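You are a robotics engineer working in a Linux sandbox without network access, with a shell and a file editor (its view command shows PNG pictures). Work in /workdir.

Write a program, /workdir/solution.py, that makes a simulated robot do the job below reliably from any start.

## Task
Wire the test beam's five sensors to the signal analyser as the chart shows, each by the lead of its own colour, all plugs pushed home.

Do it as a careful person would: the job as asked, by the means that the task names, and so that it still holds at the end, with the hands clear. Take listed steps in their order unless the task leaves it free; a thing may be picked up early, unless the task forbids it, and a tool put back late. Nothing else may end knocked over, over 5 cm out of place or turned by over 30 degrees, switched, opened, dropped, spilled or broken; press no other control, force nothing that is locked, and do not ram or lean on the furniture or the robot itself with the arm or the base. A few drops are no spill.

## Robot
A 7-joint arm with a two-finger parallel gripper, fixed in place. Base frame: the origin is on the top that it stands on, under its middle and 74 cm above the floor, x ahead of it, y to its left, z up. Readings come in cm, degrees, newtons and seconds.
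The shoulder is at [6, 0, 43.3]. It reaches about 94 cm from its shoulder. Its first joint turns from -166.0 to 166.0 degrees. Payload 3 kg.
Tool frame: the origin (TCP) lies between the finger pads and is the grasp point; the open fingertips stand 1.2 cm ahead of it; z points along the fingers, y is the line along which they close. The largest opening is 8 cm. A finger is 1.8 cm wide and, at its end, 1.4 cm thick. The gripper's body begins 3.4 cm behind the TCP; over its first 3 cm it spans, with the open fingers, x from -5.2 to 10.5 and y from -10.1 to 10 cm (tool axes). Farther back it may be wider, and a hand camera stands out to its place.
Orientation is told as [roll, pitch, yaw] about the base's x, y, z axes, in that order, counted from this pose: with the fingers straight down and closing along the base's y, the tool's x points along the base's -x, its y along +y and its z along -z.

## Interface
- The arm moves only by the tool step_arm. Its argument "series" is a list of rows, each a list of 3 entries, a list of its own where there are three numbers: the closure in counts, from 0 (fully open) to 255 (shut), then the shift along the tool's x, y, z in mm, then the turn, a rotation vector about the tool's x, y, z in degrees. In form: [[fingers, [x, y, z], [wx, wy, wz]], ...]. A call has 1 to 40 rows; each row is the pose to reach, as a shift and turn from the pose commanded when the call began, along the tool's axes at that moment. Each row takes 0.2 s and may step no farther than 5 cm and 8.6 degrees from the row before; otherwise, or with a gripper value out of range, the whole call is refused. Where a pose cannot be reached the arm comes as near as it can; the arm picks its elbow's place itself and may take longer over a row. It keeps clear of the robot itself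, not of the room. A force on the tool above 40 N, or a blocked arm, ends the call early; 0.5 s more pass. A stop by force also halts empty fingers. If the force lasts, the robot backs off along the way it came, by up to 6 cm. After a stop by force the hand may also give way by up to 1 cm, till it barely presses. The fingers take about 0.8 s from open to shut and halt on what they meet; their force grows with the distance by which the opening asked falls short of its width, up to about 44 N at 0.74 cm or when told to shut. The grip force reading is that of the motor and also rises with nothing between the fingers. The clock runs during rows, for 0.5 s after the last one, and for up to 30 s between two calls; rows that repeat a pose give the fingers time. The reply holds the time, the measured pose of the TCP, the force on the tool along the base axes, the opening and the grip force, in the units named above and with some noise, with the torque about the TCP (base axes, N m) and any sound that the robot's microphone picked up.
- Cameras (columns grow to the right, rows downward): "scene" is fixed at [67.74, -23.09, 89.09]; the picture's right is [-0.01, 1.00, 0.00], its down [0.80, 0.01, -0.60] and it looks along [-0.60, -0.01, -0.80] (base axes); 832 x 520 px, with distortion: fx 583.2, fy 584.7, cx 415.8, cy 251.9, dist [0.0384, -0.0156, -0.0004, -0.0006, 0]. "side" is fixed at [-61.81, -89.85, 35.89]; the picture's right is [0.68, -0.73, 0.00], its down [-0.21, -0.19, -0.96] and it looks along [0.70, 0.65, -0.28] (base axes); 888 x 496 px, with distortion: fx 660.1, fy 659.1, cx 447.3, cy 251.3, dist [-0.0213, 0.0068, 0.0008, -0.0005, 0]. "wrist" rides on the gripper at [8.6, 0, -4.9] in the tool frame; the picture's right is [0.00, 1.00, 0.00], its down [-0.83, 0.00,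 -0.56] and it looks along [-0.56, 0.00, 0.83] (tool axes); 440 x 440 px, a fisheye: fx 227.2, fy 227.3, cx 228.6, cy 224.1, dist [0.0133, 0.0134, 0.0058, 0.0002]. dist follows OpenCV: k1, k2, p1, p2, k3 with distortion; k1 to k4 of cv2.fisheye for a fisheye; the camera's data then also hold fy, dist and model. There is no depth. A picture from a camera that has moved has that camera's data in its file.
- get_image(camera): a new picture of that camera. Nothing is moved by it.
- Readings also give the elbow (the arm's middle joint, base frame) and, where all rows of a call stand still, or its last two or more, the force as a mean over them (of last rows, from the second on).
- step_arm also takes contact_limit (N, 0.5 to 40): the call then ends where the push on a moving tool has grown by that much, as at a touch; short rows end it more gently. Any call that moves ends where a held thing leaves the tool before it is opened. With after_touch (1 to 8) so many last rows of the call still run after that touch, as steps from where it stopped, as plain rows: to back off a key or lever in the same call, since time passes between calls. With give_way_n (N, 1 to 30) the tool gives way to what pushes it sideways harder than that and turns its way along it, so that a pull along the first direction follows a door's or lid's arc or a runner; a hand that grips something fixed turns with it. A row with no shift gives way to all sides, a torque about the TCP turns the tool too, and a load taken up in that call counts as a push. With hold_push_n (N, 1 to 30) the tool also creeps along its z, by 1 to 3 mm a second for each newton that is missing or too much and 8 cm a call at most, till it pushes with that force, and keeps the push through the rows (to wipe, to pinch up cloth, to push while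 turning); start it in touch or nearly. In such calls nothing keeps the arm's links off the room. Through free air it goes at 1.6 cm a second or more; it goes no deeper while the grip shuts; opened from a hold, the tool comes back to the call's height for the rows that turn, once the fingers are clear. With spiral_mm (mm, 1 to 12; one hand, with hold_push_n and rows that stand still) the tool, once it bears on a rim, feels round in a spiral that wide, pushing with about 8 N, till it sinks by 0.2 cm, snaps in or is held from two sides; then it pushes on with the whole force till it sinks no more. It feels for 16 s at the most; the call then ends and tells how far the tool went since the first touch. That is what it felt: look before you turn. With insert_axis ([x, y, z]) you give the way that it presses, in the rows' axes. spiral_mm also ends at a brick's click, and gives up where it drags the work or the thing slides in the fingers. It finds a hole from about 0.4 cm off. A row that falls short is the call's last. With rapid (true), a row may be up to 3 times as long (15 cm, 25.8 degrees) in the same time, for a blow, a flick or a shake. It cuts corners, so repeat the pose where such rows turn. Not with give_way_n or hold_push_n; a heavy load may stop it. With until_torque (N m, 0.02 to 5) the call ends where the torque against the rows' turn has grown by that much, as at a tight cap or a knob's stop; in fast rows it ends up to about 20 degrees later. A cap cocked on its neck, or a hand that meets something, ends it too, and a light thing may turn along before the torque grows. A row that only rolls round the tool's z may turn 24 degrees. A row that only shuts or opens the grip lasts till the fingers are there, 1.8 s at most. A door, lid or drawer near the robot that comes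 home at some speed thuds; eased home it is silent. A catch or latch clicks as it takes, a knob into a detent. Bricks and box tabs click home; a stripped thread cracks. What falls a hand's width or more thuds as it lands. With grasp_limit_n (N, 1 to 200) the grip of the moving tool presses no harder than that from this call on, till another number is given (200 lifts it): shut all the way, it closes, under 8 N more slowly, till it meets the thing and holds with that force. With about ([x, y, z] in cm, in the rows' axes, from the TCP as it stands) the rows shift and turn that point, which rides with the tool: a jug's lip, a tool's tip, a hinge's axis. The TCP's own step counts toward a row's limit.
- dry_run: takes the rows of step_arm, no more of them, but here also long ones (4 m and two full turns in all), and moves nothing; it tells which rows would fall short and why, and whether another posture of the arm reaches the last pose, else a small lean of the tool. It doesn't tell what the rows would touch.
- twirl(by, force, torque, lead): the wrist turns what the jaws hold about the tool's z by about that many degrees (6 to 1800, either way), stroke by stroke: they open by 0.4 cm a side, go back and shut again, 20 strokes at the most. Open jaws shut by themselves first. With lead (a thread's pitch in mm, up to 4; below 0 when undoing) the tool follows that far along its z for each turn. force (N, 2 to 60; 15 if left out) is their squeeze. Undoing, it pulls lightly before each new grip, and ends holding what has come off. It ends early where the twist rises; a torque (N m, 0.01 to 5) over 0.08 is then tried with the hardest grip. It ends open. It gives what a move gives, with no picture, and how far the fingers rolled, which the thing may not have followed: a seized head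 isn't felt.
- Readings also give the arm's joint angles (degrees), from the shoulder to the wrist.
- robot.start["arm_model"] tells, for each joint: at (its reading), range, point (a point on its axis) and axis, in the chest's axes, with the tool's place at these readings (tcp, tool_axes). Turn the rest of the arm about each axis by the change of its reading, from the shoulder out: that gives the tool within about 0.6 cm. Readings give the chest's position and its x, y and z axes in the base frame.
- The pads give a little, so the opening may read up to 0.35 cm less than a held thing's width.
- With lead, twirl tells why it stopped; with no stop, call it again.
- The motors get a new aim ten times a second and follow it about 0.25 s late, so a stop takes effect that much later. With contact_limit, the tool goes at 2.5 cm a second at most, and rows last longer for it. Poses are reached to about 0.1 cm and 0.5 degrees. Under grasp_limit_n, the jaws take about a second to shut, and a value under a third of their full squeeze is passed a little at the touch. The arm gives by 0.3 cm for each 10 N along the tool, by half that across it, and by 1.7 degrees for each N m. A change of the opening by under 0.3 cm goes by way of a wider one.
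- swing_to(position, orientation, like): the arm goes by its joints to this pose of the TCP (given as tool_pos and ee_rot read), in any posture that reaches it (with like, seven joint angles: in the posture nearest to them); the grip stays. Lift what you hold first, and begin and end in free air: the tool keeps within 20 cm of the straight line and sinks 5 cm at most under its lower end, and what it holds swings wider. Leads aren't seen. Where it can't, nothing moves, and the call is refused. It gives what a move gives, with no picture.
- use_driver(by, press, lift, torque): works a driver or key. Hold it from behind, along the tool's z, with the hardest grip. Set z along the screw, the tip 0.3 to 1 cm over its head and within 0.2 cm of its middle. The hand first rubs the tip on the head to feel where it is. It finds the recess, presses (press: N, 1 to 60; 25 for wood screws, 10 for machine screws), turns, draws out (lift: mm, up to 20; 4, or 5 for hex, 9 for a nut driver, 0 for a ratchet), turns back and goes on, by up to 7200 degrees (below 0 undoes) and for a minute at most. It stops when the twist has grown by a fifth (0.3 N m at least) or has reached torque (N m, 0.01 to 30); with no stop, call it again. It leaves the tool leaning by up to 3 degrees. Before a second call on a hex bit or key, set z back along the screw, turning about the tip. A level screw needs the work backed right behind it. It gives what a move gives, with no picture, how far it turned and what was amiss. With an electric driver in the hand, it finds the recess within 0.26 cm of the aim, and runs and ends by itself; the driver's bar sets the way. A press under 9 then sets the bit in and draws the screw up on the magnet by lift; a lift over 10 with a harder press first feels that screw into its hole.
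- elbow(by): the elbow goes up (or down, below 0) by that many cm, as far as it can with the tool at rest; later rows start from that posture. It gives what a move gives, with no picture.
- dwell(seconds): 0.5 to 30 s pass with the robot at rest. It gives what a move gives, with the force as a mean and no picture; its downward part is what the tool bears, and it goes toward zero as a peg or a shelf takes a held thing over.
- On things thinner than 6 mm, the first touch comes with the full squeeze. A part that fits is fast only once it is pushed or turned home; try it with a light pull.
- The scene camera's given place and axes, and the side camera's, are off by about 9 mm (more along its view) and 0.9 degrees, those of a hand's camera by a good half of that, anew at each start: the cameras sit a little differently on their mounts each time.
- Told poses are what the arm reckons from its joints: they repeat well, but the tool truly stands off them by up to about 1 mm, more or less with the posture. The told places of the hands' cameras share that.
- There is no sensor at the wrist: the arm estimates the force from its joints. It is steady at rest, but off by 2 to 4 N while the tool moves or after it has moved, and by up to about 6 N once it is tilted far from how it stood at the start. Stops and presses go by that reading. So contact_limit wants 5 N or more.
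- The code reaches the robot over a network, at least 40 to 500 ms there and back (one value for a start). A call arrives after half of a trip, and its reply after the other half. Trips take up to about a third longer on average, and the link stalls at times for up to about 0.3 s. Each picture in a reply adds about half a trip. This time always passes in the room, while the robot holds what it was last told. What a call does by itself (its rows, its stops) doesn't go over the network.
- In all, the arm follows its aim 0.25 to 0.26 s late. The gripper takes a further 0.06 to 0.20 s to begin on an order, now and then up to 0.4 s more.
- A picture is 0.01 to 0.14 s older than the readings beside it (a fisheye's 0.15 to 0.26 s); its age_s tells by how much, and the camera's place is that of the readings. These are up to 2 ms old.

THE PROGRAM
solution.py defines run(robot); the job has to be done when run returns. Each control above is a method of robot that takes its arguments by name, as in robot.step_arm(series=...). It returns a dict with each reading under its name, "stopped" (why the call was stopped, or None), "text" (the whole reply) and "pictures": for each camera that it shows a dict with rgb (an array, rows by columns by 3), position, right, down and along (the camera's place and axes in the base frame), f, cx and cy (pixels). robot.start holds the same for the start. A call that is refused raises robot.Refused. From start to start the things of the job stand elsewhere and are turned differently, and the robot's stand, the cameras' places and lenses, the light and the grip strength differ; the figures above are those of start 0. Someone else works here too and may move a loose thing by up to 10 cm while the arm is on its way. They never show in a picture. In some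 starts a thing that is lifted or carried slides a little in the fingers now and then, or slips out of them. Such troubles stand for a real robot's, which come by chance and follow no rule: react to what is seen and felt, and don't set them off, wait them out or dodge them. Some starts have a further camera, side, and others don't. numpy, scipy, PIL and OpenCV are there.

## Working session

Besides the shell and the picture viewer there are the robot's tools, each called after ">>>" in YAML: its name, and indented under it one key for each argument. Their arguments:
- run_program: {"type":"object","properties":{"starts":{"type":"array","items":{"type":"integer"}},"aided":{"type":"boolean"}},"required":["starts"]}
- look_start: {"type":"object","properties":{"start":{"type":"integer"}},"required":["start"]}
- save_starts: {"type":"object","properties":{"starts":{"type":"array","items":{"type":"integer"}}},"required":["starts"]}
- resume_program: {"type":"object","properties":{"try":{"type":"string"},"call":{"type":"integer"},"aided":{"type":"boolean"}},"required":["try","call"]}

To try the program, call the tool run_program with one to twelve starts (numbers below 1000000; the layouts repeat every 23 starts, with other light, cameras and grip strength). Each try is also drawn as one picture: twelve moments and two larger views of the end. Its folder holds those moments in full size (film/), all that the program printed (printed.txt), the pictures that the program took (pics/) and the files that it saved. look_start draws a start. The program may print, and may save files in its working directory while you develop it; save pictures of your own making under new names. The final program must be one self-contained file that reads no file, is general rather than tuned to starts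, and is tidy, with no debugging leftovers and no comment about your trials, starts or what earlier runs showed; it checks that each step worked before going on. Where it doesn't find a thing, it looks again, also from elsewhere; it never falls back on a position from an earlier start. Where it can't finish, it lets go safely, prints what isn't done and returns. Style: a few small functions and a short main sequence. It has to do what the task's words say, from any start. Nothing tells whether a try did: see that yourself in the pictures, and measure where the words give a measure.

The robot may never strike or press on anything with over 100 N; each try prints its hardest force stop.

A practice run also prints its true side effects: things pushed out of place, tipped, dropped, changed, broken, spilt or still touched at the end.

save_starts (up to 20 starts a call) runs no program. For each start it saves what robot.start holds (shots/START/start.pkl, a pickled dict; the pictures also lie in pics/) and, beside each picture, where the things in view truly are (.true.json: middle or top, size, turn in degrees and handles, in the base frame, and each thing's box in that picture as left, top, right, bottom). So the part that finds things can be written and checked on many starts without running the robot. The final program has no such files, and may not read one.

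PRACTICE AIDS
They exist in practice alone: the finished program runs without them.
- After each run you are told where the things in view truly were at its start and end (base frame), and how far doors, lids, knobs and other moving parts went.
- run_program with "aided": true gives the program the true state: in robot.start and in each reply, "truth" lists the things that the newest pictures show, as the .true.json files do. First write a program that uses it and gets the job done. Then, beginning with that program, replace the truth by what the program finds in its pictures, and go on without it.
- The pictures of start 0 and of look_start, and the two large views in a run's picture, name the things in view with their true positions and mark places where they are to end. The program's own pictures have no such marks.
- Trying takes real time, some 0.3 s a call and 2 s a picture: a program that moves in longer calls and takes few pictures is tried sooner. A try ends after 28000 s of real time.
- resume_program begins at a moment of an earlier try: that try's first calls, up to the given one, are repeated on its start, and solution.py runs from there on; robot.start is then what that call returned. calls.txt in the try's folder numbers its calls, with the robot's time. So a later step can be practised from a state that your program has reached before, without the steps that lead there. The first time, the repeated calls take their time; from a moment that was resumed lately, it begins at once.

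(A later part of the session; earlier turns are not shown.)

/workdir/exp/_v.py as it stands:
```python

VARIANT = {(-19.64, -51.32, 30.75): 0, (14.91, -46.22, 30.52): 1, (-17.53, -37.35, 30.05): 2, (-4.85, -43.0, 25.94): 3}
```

View /workdir/v/a.png

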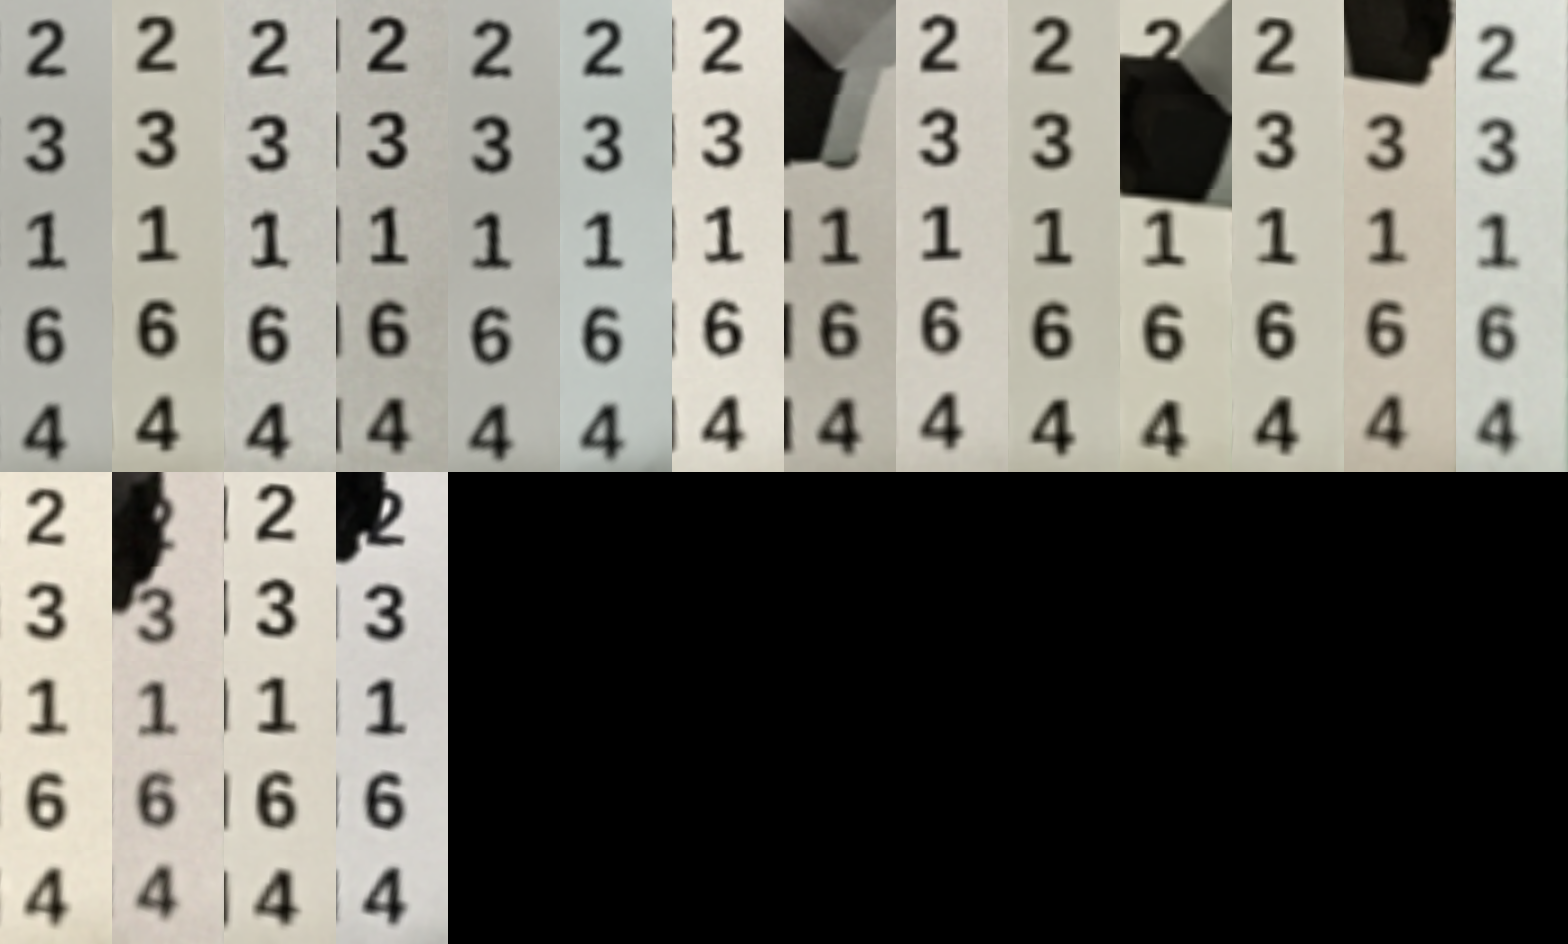

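```bash
cd /workdir; wc -l src/*.py; cat mk.sh exp.sh; cat src/a_geo.py
```

```text
  135 src/a_geo.py
   86 src/b_sock.py
   78 src/c_plug.py
   82 src/d_chart.py
  103 src/e_arm.py
   59 src/f_room.py
   89 src/g_bench.py
  267 src/h_job.py
   32 src/z_dev.py
  931 total
cat src/[a-z]_*.py > solution.py && python -c "import ast;ast.parse(open('solution.py').read())" && wc -l solution.py
# usage: sh exp.sh file start:variant ...
f=$1; shift
python3 - "$@" > exp/_v.py <<'P'
import sys,pickle
print('\nVARIANT =',{tuple(pickle.load(open(f'shots/{a.split(":")[0]}/start.pkl','rb'))['tool_pos']):int(a.split(':')[1]) for a in sys.argv[1:]})
P
cat src/[a-y]_*.py exp/_v.py $f src/z_dev.py > solution.py; python -c "import ast;ast.parse(open('solution.py').read())"; cat exp/_v.py
"""Wires the test beam's five sensors to the signal analyser as the chart shows.

Lengths are in cm and in the base frame unless a comment says otherwise; angles are in degrees.
"""
from itertools import combinations, product

import cv2
import numpy as np
from scipy.ndimage import maximum_filter
from scipy.optimize import least_squares, linear_sum_assignment
from scipy.spatial.transform import Rotation

UP = np.array([0., 0., 1.])
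FINGERS_DOWN = np.diag([-1., 1., -1.])


class Trouble(Exception):
    """A step did not work."""


# ---------------------------------------------------------------- geometry

def unit(v):
    v = np.asarray(v, float)
    return v / np.linalg.norm(v, axis=-1, keepdims=True)


def turn(vector):
    """The rotation matrix of a rotation vector."""
    return cv2.Rodrigues(np.radians(np.asarray(vector, float)))[0]


def turn_between(a, b):
    """The rotation vector, in the axes a, that leads to the axes b."""
    return Rotation.from_matrix(a.T @ b).as_rotvec(degrees=True)


def heading(azimuth, elevation=0.):
    a, e = np.radians([azimuth, elevation])
    return np.array([np.cos(a) * np.cos(e), np.sin(a) * np.cos(e), np.sin(e)])


def azimuth_of(v):
    return np.degrees(np.arctan2(v[1], v[0]))


def wrap(angle, middle=0.):
    return (angle - middle + 180) % 360 - 180 + middle


def hand_pose(place, azimuth, tilt, roll=0.):
    """The hand's camera side faces the azimuth and is raised by the tilt; it rolls about that heading."""
    return np.r_[place, azimuth, tilt, roll].astype(float)


def hand_axes(pose):
    azimuth, tilt, roll = pose[3:]
    x, z = heading(azimuth, tilt), heading(azimuth, tilt - 90)
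    return turn(heading(azimuth) * roll) @ np.column_stack([x, np.cross(z, x), z])


def shifted(pose, by):
    return pose + np.r_[by, 0, 0, 0]


def grid(*ranges):
    return np.stack(np.meshgrid(*ranges, indexing='ij'), -1)


# ---------------------------------------------------------------- pictures

CAMERA_PLACE = np.array([8.6, 0., -4.9])
CAMERA_AXES = turn([0, -34.2, 0]) @ turn([0, 0, 90])


class View:
    """A picture of the hand camera; `mount` is the shared correction of that camera's seat."""

    def __init__(self, picture, mount):
        self.rgb = np.asarray(picture['rgb'], np.float32)
        self.mount = mount
        self.focal = np.array([picture['f'], picture['fy']])
        self.middle = np.array([picture['cx'], picture['cy']])
        self.lens = np.r_[picture['dist'][3::-1], 1.]
        self.told_place = np.array(picture['position'], float)
        self.told_axes = np.column_stack([picture['right'], picture['down'], picture['along']])

    @property
    def place(self):
        return self.told_place + self.told_axes @ self.mount[:3]

    def pixels(self, points):
        local = (points - self.place) @ self.told_axes @ turn(self.mount[3:])
        radius = np.hypot(local[..., 0], local[..., 1]) + 1e-9
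        angle = np.arctan2(radius, local[..., 2])
        scale = angle * np.polyval(self.lens, angle ** 2) / radius
        return local[..., :2] * scale[..., None] * self.focal + self.middle

    def sample(self, points, image=None):
        """The picture's values (or those of an image derived from it) at a grid of points."""
        where = self.pixels(points).astype(np.float32)
        return cv2.remap(self.rgb if image is None else image, where, None, cv2.INTER_LINEAR)


def level_grid(middle, half, step):
    """Points of a level rectangle round `middle`."""
    x, y = (np.arange(-h, h + step / 2, step) for h in np.broadcast_to(half, 2))
    return grid(x, y, [0.])[:, :, 0] + middle


def blur(image, sigma):
    return cv2.GaussianBlur(image, (0, 0), sigma)


def correlate(image, kernel):
    return cv2.filter2D(image, -1, kernel.astype(np.float32), borderType=cv2.BORDER_REPLICATE)


def peaks(score, spacing, least):
    found = np.argwhere((score == maximum_filter(score, spacing)) & (score > least))
    return [tuple(index) for index in found]


def climb(score, start, span, rounds):
    """A narrowing grid search for the best pose; `score` rates an array of poses."""
    best, offsets = np.asarray(start, float), grid(*[np.linspace(-1, 1, 5)] * len(start)).reshape(-1, len(start))
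    for level in range(rounds):
        poses = best + offsets * span * .5 ** level
        scores = score(poses)
        best = poses[scores.argmax()]
    return best, scores.max()


def ramp(value, zero, one):
    return np.clip((value - zero) / (one - zero), 0, 1)
```

```bash
cd /workdir; cat src/b_sock.py src/c_plug.py
```

```text
# ---------------------------------------------------------------- sockets

def round_marks(view, middle, half, radius):
    """Centres and roundness of the rings and discs on a level surface round `middle`."""
    step = radius / 10
    points = level_grid(middle, np.add(half, radius), step)
    gx, gy = np.gradient(blur(view.sample(points), .7), axis=(0, 1))
    xx, xy, yy = ((a * b).sum(2) for a, b in ((gx, gx), (gx, gy), (gy, gy)))
    damping = 1 / np.sqrt(xx + yy + 9)
    xx, xy, yy = xx * damping, xy * damping, yy * damping
    u, v = np.mgrid[-10:11, -10:11]
    disc, twice = (np.hypot(u, v) <= 10) * 1., 2 * np.arctan2(v, u)
    radial = correlate(xx - yy, disc * np.cos(twice)) + correlate(2 * xy, disc * np.sin(twice))
    lopsided = np.hypot(correlate(xx - yy, disc), correlate(2 * xy, disc))
    score = (radial - .5 * lopsided) / correlate(xx + yy + .5, disc)
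    marks = []
    for i, j in peaks(score[10:-10, 10:-10], 15, .65):
        window = np.s_[i:i + 21, j:j + 21]
        tensor = np.stack([xx[window], xy[window], xy[window], yy[window]], -1).reshape(-1, 2, 2)
        shift = meeting_point(tensor, np.column_stack([u.ravel(), v.ravel()]))
        marks.append((points[i + 10, j + 10] + step * np.r_[shift, 0], score[i + 10, j + 10]))
    return marks


def meeting_point(tensor, pixels):
    """Where the gradients of a round mark point; those of stray edges are given no weight."""
    strength = np.trace(tensor, axis1=1, axis2=2) + 1e-9
    across = strength[:, None, None] * np.eye(2) - tensor
    centre = np.zeros(2)
    for _ in range(5):
        arm = pixels - centre
        miss = np.einsum('ni,nij,nj->n', arm, across, arm) / strength
        weighted = across * (np.exp(-miss / 6) * (np.linalg.norm(arm, axis=1) < 9.5))[:, None, None]
        centre = np.linalg.solve(weighted.sum(0) + 1e-6 * np.eye(2), np.einsum('nij,nj->i', weighted, pixels))
    return centre


class Row:
    """A row of sockets; they count from the left as seen from the robot."""

    def __init__(self, count, pitch, top, mark_radius):
        self.count, self.pitch, self.top, self.mark_radius = count, pitch, top, mark_radius
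        self.pose = None
        self.filled = {}

    def socket(self, index):
        return self.pose[:3] + heading(self.pose[3]) * self.pitch * (index - (self.count - 1) / 2)

    def free(self):
        return [index for index in range(self.count) if index not in self.filled]

    def find(self, view, tolerance):
        """Looks for the pattern of the empty sockets anywhere before the camera."""
        marks = round_marks(view, np.r_[view.place[:2], self.top], 34, self.mark_radius)
        slots = np.array(self.free())
        share = (slots - slots[0]) / max(np.ptp(slots), 1)
        places = np.array([place for place, _ in marks])
        best = .75
        for first, last in combinations(sorted(places, key=lambda p: -p[1]), 2):
            if abs(np.linalg.norm(last - first) / max(np.ptp(slots), .1) / self.pitch - 1) < tolerance:
                gaps = np.linalg.norm((first + np.outer(share, last - first))[:, None] - places, axis=2)
                score = np.mean([marks[gap.argmin()][1] * (gap.min() < .3) for gap in gaps])
                if score > best:
                    middle = first + (last - first) * ((self.count - 1) / 2 - slots[0]) / np.ptp(slots)
                    best, self.pose = score, np.r_[middle, azimuth_of(last - first)]
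        return best > .75

    def spot(self, view, index, within):
        """Where the view shows this empty socket, or None."""
        marks = round_marks(view, self.socket(index), within, self.mark_radius)
        return max(marks, key=lambda mark: mark[1])[0] if marks else None


def calibrate(mount, rows, sightings):
    """Fits the camera's seat and the rows' poses to (view, row, index, pixel) sightings."""
    def misses(values):
        mount[:] = values[:6]
        for row, pose in zip(rows, values[6:].reshape(-1, 4)):
            row.pose = pose
        errors = [view.pixels(row.socket(index)) - pixel for view, row, index, pixel in sightings]
        return np.concatenate(errors + [mount / 3, [3 * (row.pose[2] - row.top) for row in rows]])

    fit = least_squares(misses, np.concatenate([mount] + [row.pose for row in rows]), loss='soft_l1', f_scale=.5)
    return np.median(np.abs(misses(fit.x)))


# ---------------------------------------------------------------- colours and plugs

# log(red / green) and log(blue / green), less those of the table top
TINTS = {'red': (1.2, 0.), 'yellow': (.3, -.6), 'green': (-.5, -.4), 'blue': (-.25, .65), 'white': (.17, .11)}
PLUG_RADIUS = .7
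# A plug along its axis, from its middle towards the pin: (from, to, radius)
CABLE, RELIEF, BODY, BARREL, PIN = (-4., -2.3, .2), (-2.3, -1.5, .35), (-1.5, 0., .7), (0., 1.3, .6), (1.3, 2.3, .2)


def tint(rgb):
    logs = np.log(np.asarray(rgb, np.float32) + 6)
    return logs[..., [0, 2]] - logs[..., [1]]


def likeness(tints, colour):
    """How much of this colour, from 0 to 1, is in pixels with these tints."""
    size, full = np.linalg.norm(tints, axis=-1) + 1e-6, np.linalg.norm(TINTS[colour])
    along = tints @ unit(TINTS[colour])
    if colour == 'white':
        return (ramp(along, .02, .15) * ramp(size, .55, .35)).astype(np.float32)
    return (ramp(along, .1 * full, .85 * full) * ramp(along / size, .8, .92)).astype(np.float32)


def cover(s, t, parts):
    """The blurred outline of these parts of a plug, s along its axis and t across."""
    inside = np.max([np.minimum(np.minimum(s - a, b - s), r - abs(t)) for a, b, r in parts], axis=0)
    length = np.minimum(s - parts[0][0], parts[-1][1] - s)
    width = np.max([np.where((s >= a) & (s <= b), r - abs(t), -1) for a, b, r in parts], axis=0)
    return ramp(np.maximum(inside, np.minimum(length, width)), -.15, .15)


def agreement(samples, pattern):
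    """The correlation of each row of samples with the pattern; faint ones count less."""
    samples, pattern = samples - samples.mean(-1, keepdims=True), unit(pattern - pattern.mean())
    return samples @ pattern / np.sqrt((samples ** 2 + .01).sum(-1))


class PlugFinder:
    """Matches a plug's outline, lying level at the height z, with one colour of one view."""

    def __init__(self, view, colour, table_tint, z=PLUG_RADIUS):
        tints = tint(blur(view.rgb, .5)) - table_tint
        self.view, self.colour, self.z = view, colour, z
        own, grey = likeness(tints, colour), likeness(tints, 'white')
        if colour == 'white':
            own = own * ramp(maximum_filter(np.linalg.norm(tints, axis=2), 3), .6, .4)
        self.maps = np.dstack([own, grey])

    def score(self, poses, step=.1):
        """How much there is a plug at each of the poses (x, y, azimuth)."""
        s, t = grid(np.arange(-3.2, 2.7, step), np.arange(-1.2, 1.21, step)).reshape(-1, 2).T
        a = np.radians(poses[:, 2:])
        x, y = poses[:, :1] + s * np.cos(a) - t * np.sin(a), poses[:, 1:2] + s * np.sin(a) + t * np.cos(a)
        own, grey = np.moveaxis(self.view.sample(np.dstack([x, y, 0 * x + self.z]), self.maps), 2, 0)
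        if self.colour == 'white':
            return agreement(own, cover(s, t, [CABLE, RELIEF, BODY, BARREL, PIN]))
        return (.75 * agreement(own, cover(s, t, [CABLE, RELIEF, BODY]))
                + .25 * agreement(grey, cover(s, t, [BARREL, PIN])))

    def near(self, place, reach):
        """The best pose near a place, and its score."""
        steps = np.arange(-reach, reach + .1, .4)
        poses = grid(place[0] + steps, place[1] + steps, np.arange(0, 360, 15)).reshape(-1, 3)
        return climb(self.score, poses[self.score(poses, .3).argmax()], [.4, .4, 12], 4)

    def everywhere(self, middle, half):
        """The poses of the plugs in a rectangle with their scores, the likeliest first."""
        points = level_grid(np.r_[middle, self.z], half, .2)
        own = self.view.sample(points, self.maps)[..., 0]
        blobs = blur(own, 2) - blur(own, 7)
        spots = sorted(peaks(blobs, 9, .25), key=lambda index: -blobs[index])[:14]
        found = []
        for pose, score in sorted((self.near(points[index], 1.2) for index in spots), key=lambda fit: -fit[1]):
            if score > .55 and all(np.linalg.norm(pose[:2] - other[:2]) > 1.2 for other, _ in found):
                found.append((pose, score))
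        return found
```

```bash
cd /workdir; cat src/d_chart.py src/e_arm.py
```

```text
# ---------------------------------------------------------------- the chart

CHART_LEAN = 60
CHART_HALF_WIDTH, CHART_LENGTH = 21., 30.4
CHART_ROWS = 21. - 4.5 * np.arange(5)
# The pen strokes of the digits 1 to 6, as x, y, x, y, ...
DIGITS = ([1, 3, 5, 0, 5, 13, 1, 13, 9, 13],
          [1, 3, 2, 1, 5, 0, 8, 1, 8, 5, 2, 10, 1, 13, 9, 13],
          [1, 2, 3, 0, 7, 0, 8, 3, 7, 6, 4, 6, 7, 6, 9, 9, 7, 13, 3, 13, 1, 11],
          [7, 13, 7, 0, 6, 0, 0, 10, 9, 10],
          [8, 0, 2, 0, 1, 7, 4, 5, 7, 5, 9, 9, 7, 13, 3, 13, 1, 11],
          [8, 2, 6, 0, 4, 0, 2, 2, 1, 6, 1, 9, 2, 12, 5, 13, 8, 12, 8, 7, 5, 5, 1, 8])


def chart_points(poses, u, v):
    """Points of the sheet, u to the right and v up, for poses (x, y, way one faces to read it) of its foot."""
    x, y, a = (np.atleast_2d(poses)[:, [k]] for k in range(3))
    a, back, z = np.radians(a), v * np.cos(np.radians(CHART_LEAN)), v * np.sin(np.radians(CHART_LEAN))
    return np.dstack([x + back * np.cos(a) + u * np.sin(a), y + back * np.sin(a) - u * np.cos(a), z + 0 * x])


def find_chart(view):
    """The pose of the chart and how well it fits: a pale sheet with coloured lines, on the table."""
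    u, v = grid(np.arange(-23, 23.1, 2), np.arange(-2.2, 23, .75)).reshape(-1, 2).T
    row = np.abs(v[:, None] - CHART_ROWS[:4])
    line = (np.abs(v[:, None] + .7 - CHART_ROWS[:4]).min(1) < .5) & (u > -12) & (u < 10)
    square = (row.min(1) < 1.6) & (u > -16) & (u < -12)
    pattern = 1. * ((abs(u) < CHART_HALF_WIDTH + .1) & (v > 0) & ~line & ~square)
    tints = tint(view.rgb)
    paper = (ramp(np.linalg.norm(tints, axis=2), .25, .12) * ramp(view.rgb.mean(2), 60, 130)).astype(np.float32)

    def fit(sigma):
        image = blur(paper, sigma)
        return lambda poses: agreement(view.sample(chart_points(poses, u, v), image), pattern)

    poses = grid(np.arange(27, 50, 1.), np.arange(-32, 8, 3.), np.arange(-36, 37, 6)).reshape(-1, 3)
    starts = poses[np.argsort(-fit(2.5)(poses))[:8]]
    return max((climb(fit(1), start, [1, 2, 4], 5) for start in starts), key=lambda found: found[1])


def glyph(ink):
    """The biggest blot of an ink image, centred and scaled to a standard height."""
    _, labels, boxes, _ = cv2.connectedComponentsWithStats((ink > .5).astype(np.uint8))
    if len(boxes) < 2:
        return np.zeros(24 * 24)
    left, top, width, height, _ = boxes[1 + boxes[1:, 4].argmax()]
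    scale = 20 / height
    move = np.array([[scale, 0, 12 - scale * (left + width / 2)], [0, scale, 2 - scale * top]])
    return blur(cv2.warpAffine(ink.astype(np.float32), move, (24, 24)), 1).ravel()


def drawn_glyph(strokes):
    line = 4 * np.reshape(strokes, (-1, 2)).astype(np.int32) + 12
    return glyph(cv2.polylines(np.zeros((80, 80), np.uint8), [line], False, 1, 10))


def read_row(view, pose, height):
    """The tint of one row's square and line, and how much its digit is like 1 to 6."""
    def patch(u, v):
        v, u = grid(height + v, u).transpose(2, 0, 1)
        return view.sample(chart_points(pose, u.ravel(), v.ravel()).reshape(*u.shape, 3))

    grey = patch(np.arange(16.4, 20.4, .1), np.arange(2.1, -2.1, -.1)).mean(2)
    digit = glyph(ramp(grey, np.percentile(grey, 80), np.percentile(grey, 3) - 1))
    paper = np.median(tint(patch(np.arange(5, 10.), np.array([1.2, 1.8]))), (0, 1))
    line = np.median(tint(patch(np.arange(-11, 9.), np.array([-.7]))), (0, 1))
    return line - paper, [agreement(digit, drawn_glyph(strokes)) for strokes in DIGITS]


def read_chart(view, pose):
    """{colour: index of its channel}, or None where a row is in doubt."""
    tints, digits = zip(*(read_row(view, pose, height) for height in CHART_ROWS))
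    known = np.array(list(TINTS.values())) - TINTS['white']
    _, colours = linear_sum_assignment(np.linalg.norm(np.array(tints)[:, None] - known, axis=2))
    channels = np.argmax(digits, 1)
    second, first = np.sort(digits, 1)[:, -2:].T
    log('chart', pose, channels + 1, first, second)
    if len(set(channels)) < len(channels) or min(first) < .8 or min(first - second) < .02:
        return None
    return {list(TINTS)[colour]: int(channel) for colour, channel in zip(colours, channels)}


# ---------------------------------------------------------------- the arm

class Arm:
    def __init__(self, robot):
        self.robot, self.reply, self.closure = robot, robot.start, 0
        self.mount = np.zeros(6)
        model, chest = robot.start['arm_model'], np.array(robot.start['chest position'])
        self.rest, self.limits = np.array(model['at']), np.array(model['range'])
        self.pivots, self.spins = np.array(model['point']) + chest, unit(model['axis'])
        self.rest_place, self.rest_axes = np.array(model['tcp']) + chest, np.array(model['tool_axes']).T

    @property
    def place(self):
        return np.array(self.reply['tool_pos'], float)

    @property
    def axes(self):
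        return Rotation.from_euler('xyz', self.reply['ee_rot'], degrees=True).as_matrix() @ FINGERS_DOWN

    @property
    def pose(self):
        x, y, z = self.axes.T
        tilt = np.degrees(np.arctan2(x[2], -z[2]))
        return hand_pose(self.place, azimuth_of(y) + 90, tilt, -np.degrees(np.arcsin(y[2])))

    @property
    def joints(self):
        return np.array(self.reply['joint angles'], float)

    @property
    def width(self):
        return self.reply['width']

    def chain(self, joints):
        """The tool's place and axes, and each joint's pivot and axis, at these joint angles."""
        axes, origin, pivots, spins = np.eye(3), np.zeros(3), [], []
        for pivot, spin, angle in zip(self.pivots, self.spins, joints - self.rest):
            pivots.append(axes @ pivot + origin)
            spins.append(axes @ spin)
            axes = axes @ turn(spin * angle)
            origin = pivots[-1] - axes @ pivot
        return axes @ self.rest_place + origin, axes @ self.rest_axes, np.array(pivots), np.array(spins)

    def posture(self, pose):
        """The joint angles in which a straight way to the pose would end, or None."""
        joints, (low, high) = self.joints, (self.limits + [2, -2]).T
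        for stage in self.way([pose], 8, 25):
            for _ in range(30):
                place, axes, pivots, spins = self.chain(joints)
                error = np.r_[stage[:3] - place, 30 * np.radians(axes @ turn_between(axes, hand_axes(stage)))]
                if np.linalg.norm(error) < .3:
                    break
                jacobian = np.vstack([np.cross(spins, place - pivots).T, 30 * spins.T])
                for _ in range(3):
                    step = np.degrees(jacobian.T @ np.linalg.solve(jacobian @ jacobian.T + 4 * np.eye(6), error))
                    jacobian[:, (joints <= low) & (step < 0) | (joints >= high) & (step > 0)] = 0
                joints = np.clip(joints + step * min(1, 15 / np.abs(step).max()), low, high)
        return joints if np.linalg.norm(error) < .3 else None

    def way(self, poses, step, angle):
        """Poses a step and an angle apart at most, on straight ways through the given ones."""
        stages = [unwound(self.pose, self.joints)]
        for pose in map(unwound, poses):
            change = pose - stages[-1]
            count = int(np.ceil(max(np.linalg.norm(change[:3]) / step, np.linalg.norm(change[3:]) / angle, .1)))
            stages.extend(np.linspace(stages[-1], pose, count + 1)[1:])
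        return stages[1:]

    def glide(self, *poses, step=3.5, rests=2, **limits):
        """Goes straight through the poses, `step` a row; tells whether it got to the last."""
        stages = self.way(poses, step, 7.5)
        stages += stages[-1:] * rests
        for first in range(0, len(stages), 40):
            rows = [[self.closure, (10 * (stage[:3] - self.place) @ self.axes).tolist(),
                     turn_between(self.axes, hand_axes(stage)).tolist()] for stage in stages[first:first + 40]]
            self.reply = self.robot.step_arm(series=rows, **limits)
            if self.reply['stopped'] or np.linalg.norm(self.place - stages[:first + 40][-1][:3]) > 2 * step + .5:
                return False
        return np.linalg.norm(self.place - poses[-1][:3]) < .6

    def move(self, *poses, **pace):
        if not self.glide(*poses, **pace):
            log('short', poses[-1], self.pose, self.joints, self.reply['text'][-400:])
            raise Trouble(self.reply['stopped'] or 'a pose is out of reach')

    def stand(self, rows, **limits):
        self.reply = self.robot.step_arm(series=[[self.closure, [0, 0, 0], [0, 0, 0]]] * rows, **limits)

    def set_fingers(self, width):
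        self.closure = int(np.clip(round(255 * (1 - width / 8)), 0, 255))
        self.stand(3)

    def look(self):
        self.reply = self.robot.dwell(seconds=.5)
        return View(self.robot.get_image(camera='wrist')['pictures']['wrist'], self.mount)


def unwound(pose, joints=None):
    """The pose with its azimuth counted through the range of the last joint."""
    middle = azimuth_of(pose) + (250 if joints is None else 180 - joints[6])
    return np.r_[pose[:3], wrap(pose[3], middle), pose[4:]]
```

```bash
cd /workdir; cat src/f_room.py src/g_bench.py
```

```text
# ---------------------------------------------------------------- room for the hand

def hand_points():
    """Points on the hand's skin, in the tool frame: body, cable box, camera and flange."""
    body = [(x, y, z) for y in np.linspace(-10.2, 10.2, 13) for half, z in ((2, -3.4), (2.3, -6), (2.6, -9))
            for x in (-half, 0, half)]
    box = list(product((-5.2, -4), (-1.5, 0, 1.5), (-4.2, -6, -7.8)))
    camera = [(x, y, z) for y in (-1.2, 1.2) for x, z in ((9.4, -4.6), (10.6, -6.3), (7.4, -5.9), (8.6, -7.7), (5, -8))]
    flange = [4.5 * heading(angle) + z * UP for angle in range(0, 360, 30) for z in range(-26, -9, 4)]
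    fingers = [(x, side * y, z) for x in (-1, 1) for side in (-1, 1) for y, z in ((3.9, -2.5), (3.2, -.6))]
    return np.array(body + box + camera + flange + fingers, float)


HAND = hand_points()


def box(middle, half, yaw=0., lean=0.):
    return np.array(middle, float), np.array(half, float), turn([0, 0, yaw]) @ turn([0, -lean, 0])


def distance(points, boxes):
    """How far each point is from the nearest box; below 0 inside one."""
    gaps = np.array([np.abs((points - middle) @ axes) - half for middle, half, axes in boxes])
    return (np.linalg.norm(np.maximum(gaps, 0), axis=2) + np.minimum(gaps.max(2), 0)).min(0)


OWN_STAND = [box([-1.75, 3.4, 8.5], [16.75, 17.1, 1.5]), box([0, 0, 3.5], [9.5, 9.5, 3.5]), box([2, 0, 25], [11, 9, 15])]


def chart_box(pose):
    behind = heading(pose[2], CHART_LEAN - 90)
    middle = chart_points(pose, np.zeros(1), np.array([CHART_LENGTH / 2])).ravel() + 8 * behind
    return box(middle, [CHART_LENGTH / 2, CHART_HALF_WIDTH, 8], pose[2], CHART_LEAN)


def row_boxes(row, half_length, half_width, offset=0.):
    """The thing that carries a row of sockets, and the plugs in them."""
    x, y, _, yaw = row.pose
    middle = np.array([x, y, row.top / 2]) + offset * heading(yaw)
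    plugs = [box(row.socket(index) + 2 * UP, [.7, .7, 2], yaw) for index in row.filled]
    return [box(middle, [half_length, half_width, row.top / 2], yaw)] + plugs


def hand_clearance(pose, boxes):
    """The hand's least distance from the boxes; less than that where its body would touch the table."""
    points = pose[:3] + HAND @ hand_axes(pose).T
    return min(distance(points, boxes).min(), 10 * (points[:, 2].min() - .3))


def wrist_clearance(arm, pose, boxes):
    joints = arm.posture(pose)
    if joints is None:
        return -np.inf
    _, _, pivots, spins = arm.chain(joints)
    wrist, forearm, side = pivots[5], spins[4], spins[5]
    points = [wrist + k * side for k in (-3, 2, 7)] + [wrist + 6 * side - k * forearm for k in (6, 12, 18)]
    return distance(np.array(points), boxes).min() - 5.3


# ---------------------------------------------------------------- what is on the bench

CHART_VIEWS = [hand_pose([28, -26, 30], 195, -15), hand_pose([30, -14, 29], 180, 5), hand_pose([28, -34, 32], 180, -10)]
ROW_VIEWS = [hand_pose([26, -12, 20], 175, 35), hand_pose([26, -24, 22], 175, 30), hand_pose([28, 0, 22], 180, 35)]
TABLE_VIEWS = [hand_pose([14, -41, 22], 180, 20), hand_pose([12, -28, 18], 150, 25), hand_pose([16, -56, 18], 180, 20)]


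class Bench:
    """The chart, the two rows of sockets and the table, as the hand camera shows them."""

    def __init__(self, arm):
        self.arm = arm
        self.analyser, self.beam = Row(6, 4., 5.2, 1.3), Row(5, 4.8, 5.6, .7)
        self.rows = [self.analyser, self.beam]
        self.chart = self.channels = self.sensors = self.table_tint = None
        self.sightings = []

    def view_from(self, pose):
        self.arm.move(pose)
        return self.arm.look()

    def boxes(self):
        return (OWN_STAND + [chart_box(self.chart)]
                + row_boxes(self.analyser, 12.5, 6) + row_boxes(self.beam, 15, 3, -2.7))

    def note_sockets(self, view, within=1.9):
        for row in self.rows:
            for index in row.free():
                place = row.spot(view, index, within)
                if place is not None and np.linalg.norm(place - view.place) < 32:
                    self.sightings.append((view, row, index, view.pixels(place)))
        return calibrate(self.arm.mount, self.rows, self.sightings)

    def find_rows(self):
        for pose in ROW_VIEWS:
            view = self.view_from(pose)
            for row in self.rows:
                if row.pose is None:
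                    row.find(view, .12)
            if all(row.pose is not None for row in self.rows):
                return self.note_sockets(view)
        raise Trouble('the sockets were not found')

    def read_sensors(self, view):
        tops = [view.sample(level_grid(self.beam.socket(index), .65, 1.3)) for index in range(self.beam.count)]
        tints = np.array([np.median(tint(top), (0, 1)) for top in tops])
        known = np.array(list(TINTS.values())) - TINTS['white']
        _, colours = linear_sum_assignment(np.linalg.norm(tints[:, None] - known, axis=2))
        self.sensors = {list(TINTS)[colour]: index for index, colour in enumerate(colours)}

    def read_chart(self):
        for pose in CHART_VIEWS:
            view = self.view_from(pose)
            self.chart, fit = find_chart(view)
            self.channels = read_chart(view, self.chart) if fit > .5 else None
            if self.channels:
                return self.note_sockets(view)
        raise Trouble('the chart could not be read')

    def survey(self):
        """Finds the sockets, reads the chart and calibrates the camera on the sockets from several sides."""
        self.arm.move(hand_pose([14, -41, 28], 180, 20))
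        self.find_rows()
        analyser, beam = (row.pose[:3] * [1, 1, 0] for row in self.rows)
        view = self.view_from(hand_pose(beam + [4.5, 2, 15], 195, 40))
        self.note_sockets(view)
        self.read_sensors(view)
        self.note_sockets(self.view_from(hand_pose(analyser + [1, -2, 17], 140, 35)))
        self.read_chart()
        self.note_sockets(self.view_from(hand_pose(analyser + [-11, -7, 17], 90, 15)))
        misfit = self.note_sockets(self.view_from(hand_pose(analyser + [-7, -10, 20], 290, -30)))
        log('survey', self.arm.mount, self.analyser.pose, self.beam.pose, self.chart, self.channels, self.sensors, misfit)
        if misfit > 1:
            raise Trouble('the views of the sockets do not agree')
        view = self.view_from(TABLE_VIEWS[0])
        self.table_tint = np.median(tint(view.sample(level_grid([3, -45, 0], (12, 22), .5))), (0, 1))
        return view

    def loose_plugs(self, view, colour):
        found = PlugFinder(view, colour, self.table_tint).everywhere([6, -44], (20, 36))
        log('plugs', colour, [np.r_[pose, score] for pose, score in found])
        return [pose for pose, score in found if score > .72 and view.pixels(np.r_[pose[:2], 0])[1] < 300]

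    def clutter(self, view, points, but=None):
        """How much of anything but the bare table, and the lead `but`, the view shows at a grid of points."""
        tints = tint(view.sample(points, blur(view.rgb, .7))) - self.table_tint
        return np.max([likeness(tints, colour) for colour in TINTS if colour != but], axis=0)
```

```bash
cd /workdir; cat src/h_job.py src/z_dev.py
```

```text
# ---------------------------------------------------------------- picking a plug up

TILT = 45
OPENING = 2.1
GRIP_POINT = -.65
SAFE_HEIGHT = 18


def opening(yaw):
    return OPENING + 2.6 * abs(np.sin(np.radians(yaw)))


def grasp_pose(plug, yaw=0, tilt=TILT, roll=0):
    """The hand round the body of a plug (x, y, azimuth) that lies on the table, fingertips on the table."""
    pose = hand_pose(np.r_[plug[:2], 0] + GRIP_POINT * heading(plug[2]), plug[2] + yaw, tilt, roll)
    fingertips = np.array(list(product((-1, 1), (-1, 1), [1]))) * [.9, opening(yaw) / 2 + 1.2, 1.2]
    height = .04 - (fingertips @ hand_axes(pose).T)[:, 2].min()
    sideways = (height - PLUG_RADIUS) * np.tan(np.radians(roll)) * heading(pose[3] - 90)
    return shifted(pose, height * UP + sideways - .21 * tilt / TILT * heading(pose[3]))


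def over(grasp):
    return shifted(grasp, 5.5 * UP - 3.5 * grasp[4] / TILT * heading(grasp[3]))


def grasp_room(grasp, boxes):
    return min(hand_clearance(pose, boxes) for pose in (grasp, shifted(grasp, 2 * UP), over(grasp)))


def choose_grasp(bench, plug):
    """(cost, (yaw, tilt, roll)): a slanted grasp, fit for plugging in, or else any that can move the plug."""
    slanted = [(abs(yaw) / 10, (yaw, TILT, 0)) for yaw in (0, 10, -10, 20, -20)]
    styles = product((0, 180), (0, 20, -20, 40, -40, 60, -60), (0, 20, -20, 40), (0, 10, -10))
    others = [(5 + abs(roll) / 5 + abs(tilt) / 40 + abs(yaw) / 15 + flip / 180, (yaw + flip, tilt, roll))
              for flip, yaw, tilt, roll in styles]
    boxes = bench.boxes()
    for cost, style in slanted + sorted(others):
        grasp = grasp_pose(plug, *style)
        if grasp_room(grasp, boxes) > .8 and wrist_clearance(bench.arm, grasp, boxes) > 0:
            return cost, style
    return np.inf, None


def finger_room(bench, view, plug, style):
    """The sideways shift of a grasp that keeps the fingertips off other things, and how much is still under them."""
    grasp = grasp_pose(plug, *style)
    ahead, side = heading(grasp[3]), heading(grasp[3] - 90)
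    along, across = grid(np.arange(-.8, 1.25, .1), np.arange(-4.5, 4.51, .05)).transpose(2, 0, 1)
    points = np.r_[grasp[:2], .5] + along[..., None] * ahead + across[..., None] * side
    foreign = np.abs((points[..., :2] - plug[:2]) @ heading(plug[2] + 90)[:2]) > PLUG_RADIUS + .25
    clutter = (bench.clutter(view, points) * foreign).mean(0)
    shifts = np.arange(-.3, .31, .05)
    under = np.array([clutter[abs(abs(across[0] - shift) - opening(style[0]) / 2 - .75) < .8].mean()
                      for shift in shifts])
    best = np.argmin(under + .1 * abs(shifts))
    return shifts[best] * side, under[best]


def choose_plug(bench, colour, view=None):
    """The loose plug of this colour that is best to take, and the view that showed it."""
    for pose in TABLE_VIEWS:
        view = view or bench.view_from(pose)
        options = []
        for plug in bench.loose_plugs(view, colour):
            cost, style = choose_grasp(bench, plug)
            if style:
                cost += 10 * finger_room(bench, view, plug, style)[1] + .05 * plug[0]
                options.append((cost, style, plug))
        log('options', options)
        if options:
            return min(options, key=lambda option: option[0])[1:] + (view,)
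        view = None
    raise Trouble(f'no {colour} plug lies within reach')


def close_on(bench, colour, plug, style):
    """Takes a close look at the plug and grips it; gives its pose and the height at which the fingers landed."""
    arm = bench.arm
    arm.set_fingers(opening(style[0]))
    arm.move(np.r_[over(grasp_pose(plug, *style))[:2], SAFE_HEIGHT, grasp_pose(plug, *style)[3:]])
    view = bench.view_from(over(grasp_pose(plug, *style)))
    plug, score = PlugFinder(view, colour, bench.table_tint).near(plug, 1.2)
    grasp = grasp_pose(plug, *style)
    shift, under = finger_room(bench, view, plug, style)
    log('close', plug, score, shift, under)
    if score < .72 or abs(wrap(grasp[3] - arm.pose[3])) > 30 or grasp_room(grasp, bench.boxes()) < .4:
        raise Trouble(f'the {colour} plug is not where it was')
    grasp = shifted(grasp, shift)
    arm.move(shifted(grasp, 1.6 * UP), rests=3)
    arm.glide(shifted(grasp, -.2 * UP), step=.12, contact_limit=7)
    height = arm.place[2] - grasp[2]
    arm.glide(shifted(arm.pose, .05 * UP))
    arm.set_fingers(0)
    log('gripped', height, arm.width)
    if arm.width < .2:
        raise Trouble(f'the fingers did not close on the {colour} plug')
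    return plug, height, style[1] == TILT and height < .2 and 1.15 < arm.width < 1.4


def clear_spot(bench, view, colour, plug, style):
    """A pose near the plug where it would lie free, with room for a slanted grasp."""
    points = level_grid([3, -44, .4], (18, 30), .25)
    crowded = blur(maximum_filter(bench.clutter(view, points, colour), 3), 8)
    tail = plug[:2] - 8 * heading(plug[2])[:2]
    options = []
    for (i, j), yaw in product(product(range(24, 120, 6), range(16, 225, 6)), (0, 25, -25, 50, -50)):
        way = points[i, j, :2] - tail
        cost = (np.linalg.norm(points[i, j, :2] - plug[:2]) + 100 * crowded[i, j] + abs(yaw) / 10
                + max(0, 8 - np.linalg.norm(way)))
        options.append((cost, *points[i, j, :2], azimuth_of(way) + yaw))
    boxes = bench.boxes()
    anchors = [row.socket(index) for row in bench.rows for index in row.filled if row.filled[index] == colour]
    for _, *spot in sorted(options):
        if (all(np.linalg.norm(anchor[:2] - spot[:2]) < 33 for anchor in anchors)
                and grasp_room(grasp_pose(spot), boxes) > 2 and grasp_room(grasp_pose(spot, *style), boxes) > 1):
            return np.array(spot)
    raise Trouble('there is no free place on the table')


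def lay_down(arm, grasp):
    arm.move(over(grasp))
    arm.move(shifted(grasp, 1.2 * UP))
    arm.glide(grasp, step=.12, contact_limit=7)
    arm.set_fingers(arm.width + 1.2)
    arm.move(over(grasp))


def pick_up(bench, colour, view=None):
    """Ends with a plug of this colour in a slanted grasp; moves it to a free place first where needed."""
    arm = bench.arm
    for _ in range(4):
        style, plug, view = choose_plug(bench, colour, view)
        plug, height, well_held = close_on(bench, colour, plug, style)
        arm.move(over(grasp_pose(plug, *style)))
        if well_held:
            return PLUG_RADIUS - grasp_pose(plug)[2] - height - .05
        spot = clear_spot(bench, view, colour, plug, style)
        log('spot', spot)
        lay_down(arm, shifted(grasp_pose(spot, *style), max(height, 0) * UP))
        rise(arm)
        view = None
    raise Trouble(f'the {colour} plug could not be gripped well')


def rise(arm):
    pose = arm.pose
    if pose[2] < SAFE_HEIGHT - 2:
        arm.move(np.r_[pose[:2], SAFE_HEIGHT, pose[3:5], 0])


# ---------------------------------------------------------------- plugging it in

PIN_AHEAD = 2.3 - GRIP_POINT + .21
PIN_DEPTH = .95
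TURNING_PLACE = np.array([10., -37., SAFE_HEIGHT])


def plugging_pose(socket, azimuth, drop):
    """The hand with the tip of the pin on a socket; the plug's axis is `drop` from the TCP."""
    return hand_pose(socket + PIN_AHEAD * UP - drop * heading(azimuth), azimuth, TILT - 90)


def plugging_azimuth(bench, row, index):
    """The way the hand faces at a socket: square to the row, unless the chart or other plugs are in the way."""
    def merit(yaw):
        pose = shifted(plugging_pose(row.socket(index), row.pose[3] + 90 + yaw, -.85), -PIN_DEPTH * UP)
        boxes = bench.boxes()
        return min(hand_clearance(pose, boxes), wrist_clearance(bench.arm, pose, boxes), 1.5) - abs(yaw) / 100

    yaw = max(range(-35, 36, 5), key=merit)
    log('azimuth', yaw, merit(yaw))
    if merit(yaw) < 0:
        raise Trouble('there is no room for the hand at a socket')
    return row.pose[3] + 90 + yaw


def carry(bench, row, index, azimuth):
    """Turns the hand round in the open, the lead hanging below it, and comes to the row from the robot's side."""
    arm = bench.arm
    arm.move(hand_pose(TURNING_PLACE, arm.pose[3], min(arm.pose[4], 20)))
    arm.move(hand_pose(TURNING_PLACE + [3, 0, 0], 295, -15))
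    socket = row.socket(index)
    if socket[1] > -20:
        arm.move(hand_pose([19.5, -20, SAFE_HEIGHT], -20, TILT - 90))
    arm.move(hand_pose([max(socket[0] - 3, 20.5), socket[1], SAFE_HEIGHT], azimuth, TILT - 90))


def come_back(arm):
    pose = arm.pose
    if pose[0] > 16 and pose[4] < -30:
        arm.move(np.r_[max(pose[0] - 3, 21), pose[1], SAFE_HEIGHT + 2, pose[3:]])
        if pose[1] > -20:
            arm.move(hand_pose([21, -22, SAFE_HEIGHT + 2], -20, TILT - 90))
        arm.move(hand_pose(TURNING_PLACE + [4, 0, 3], 290, -20))


def push_home(arm, touch):
    """Pushes the pin down from the pose `touch`; feels round for the hole where it lands on the rim."""
    arm.move(shifted(touch, .8 * UP), rests=3)
    arm.move(shifted(touch, .6 * UP), rests=3)
    arm.glide(shifted(touch, -(PIN_DEPTH + .7) * UP), step=.12, contact_limit=17)
    log('pushed', arm.place - touch[:3], arm.reply['force'], 'snap' in arm.reply['text'])
    if 'snap' not in arm.reply['text']:
        arm.glide(shifted(arm.pose, .2 * UP))
        arm.stand(2, hold_push_n=16, spiral_mm=5, insert_axis=(-UP @ arm.axes).tolist())
        log('spiral', arm.place - touch[:3], arm.reply['text'])
    return 'snap' in arm.reply['text']


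def plug_in(bench, row, index, drop):
    arm = bench.arm
    azimuth = plugging_azimuth(bench, row, index)
    carry(bench, row, index, azimuth)
    view = bench.view_from(shifted(plugging_pose(row.socket(index), azimuth, drop), 8.5 * UP - 1.5 * heading(azimuth)))
    socket = row.spot(view, index, 1.)
    log('socket', row.socket(index), None if socket is None else socket - row.socket(index))
    socket = row.socket(index) if socket is None else socket
    for ahead in (0, .6, -.6):
        if push_home(arm, plugging_pose(socket + ahead * heading(azimuth), azimuth, drop)):
            arm.set_fingers(OPENING + .5)
            arm.move(shifted(arm.pose, 4.5 * UP + 2.8 * heading(azimuth)))
            arm.move(shifted(arm.pose, 4 * UP))
            return
        arm.move(shifted(arm.pose, 1.8 * UP))
    arm.move(shifted(arm.pose, 8 * UP))
    raise Trouble('the pin did not find the socket')


def recover(bench):
    """Brings the hand back over the table and lays down what it holds."""
    arm = bench.arm
    arm.glide(shifted(arm.pose, 3 * UP))
    come_back(arm)
    if arm.closure == 255 and arm.width > .2:
        lay_down(arm, grasp_pose([2, -38, 200]))
    arm.set_fingers(OPENING)
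    rise(arm)


def run(robot):
    arm = Arm(robot)
    bench = Bench(arm)
    view = bench.survey()
    for colour in ORDER:
        for row, index in ((bench.analyser, bench.channels[colour]), (bench.beam, bench.sensors[colour])):
            for _ in range(3):
                try:
                    log('===', colour, index)
                    drop = pick_up(bench, colour, view)
                    arm.look()
                    plug_in(bench, row, index, drop)
                    row.filled[index] = colour
                    arm.look()
                    come_back(arm)
                    break
                except (Trouble, robot.Refused) as trouble:
                    log('TROUBLE', trouble)
                    recover(bench)
                finally:
                    view = None
    bench.view_from(TABLE_VIEWS[0])
    bench.view_from(hand_pose([26, -12, 24], 175, 35))


ORDER = ['white', 'green', 'red', 'yellow', 'blue']


import pickle, time, traceback
np.set_printoptions(suppress=True, linewidth=250, precision=2, legacy='1.25')
_f = open('log.txt', 'w'); _T = time.time(); _S = {'t': 0, 'pics': [], 'n': 0, 'tag': ''}
def log(*a):
    a = [round(float(x), 2) if isinstance(x, (float, np.floating)) else x for x in a]
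    print(f"[{_S['t']:.0f} c{_S['n']} p{len(_S['pics'])}]", *a, file=_f, flush=True)
    if a[0] == '===': _S['tag'] = f'{a[1]} {a[2]}'
class _Robot:
    def __init__(s, r): s.r = r; s.start = r.start; s.Refused = r.Refused; s.last = r.start; s.calls = open('moves.txt', 'w')
    def __getattr__(s, name):
        def call(**kw):
            _S['n'] += 1
            r = getattr(s.r, name)(**kw)
            _S['t'] = r.get('t', _S['t'])
            if name == 'get_image':
                p = dict(r['pictures'][kw['camera']]); p.update(cam=kw['camera'], truth=r.get('truth'), tag=f"{len(_S['pics'])} {_S['tag']}", width=s.last['width'], tool=(s.last['tool_pos'], s.last['ee_rot']), t=_S['t'])
                _S['pics'].append(p)
            else:
                s.last = r
                extra = [l for l in r['text'].split('\n') if 'heard' in l]
                print(_S['n'], name, {k: v for k, v in kw.items() if k not in ('series', 'like', 'orientation', 'position')} or '', r['t'], r['tool_pos'], r['ee_rot'], r['force'], r['width'], [round(q) for q in r['joint angles']], r['stopped'] or '', extra or '', file=s.calls, flush=True)
                if r['stopped'] and 'contact_limit' not in kw or extra and 'snap' not in extra[0]: log('NOTE', name, r['stopped'], extra)
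            return r
        return call
_run = run
def run(robot):
    try: _run(_Robot(robot))
    except Exception: log('CRASH', traceback.format_exc())
    finally:
        pickle.dump(_S['pics'], open('log.pkl', 'wb')); log('real', time.time() - _T)
```

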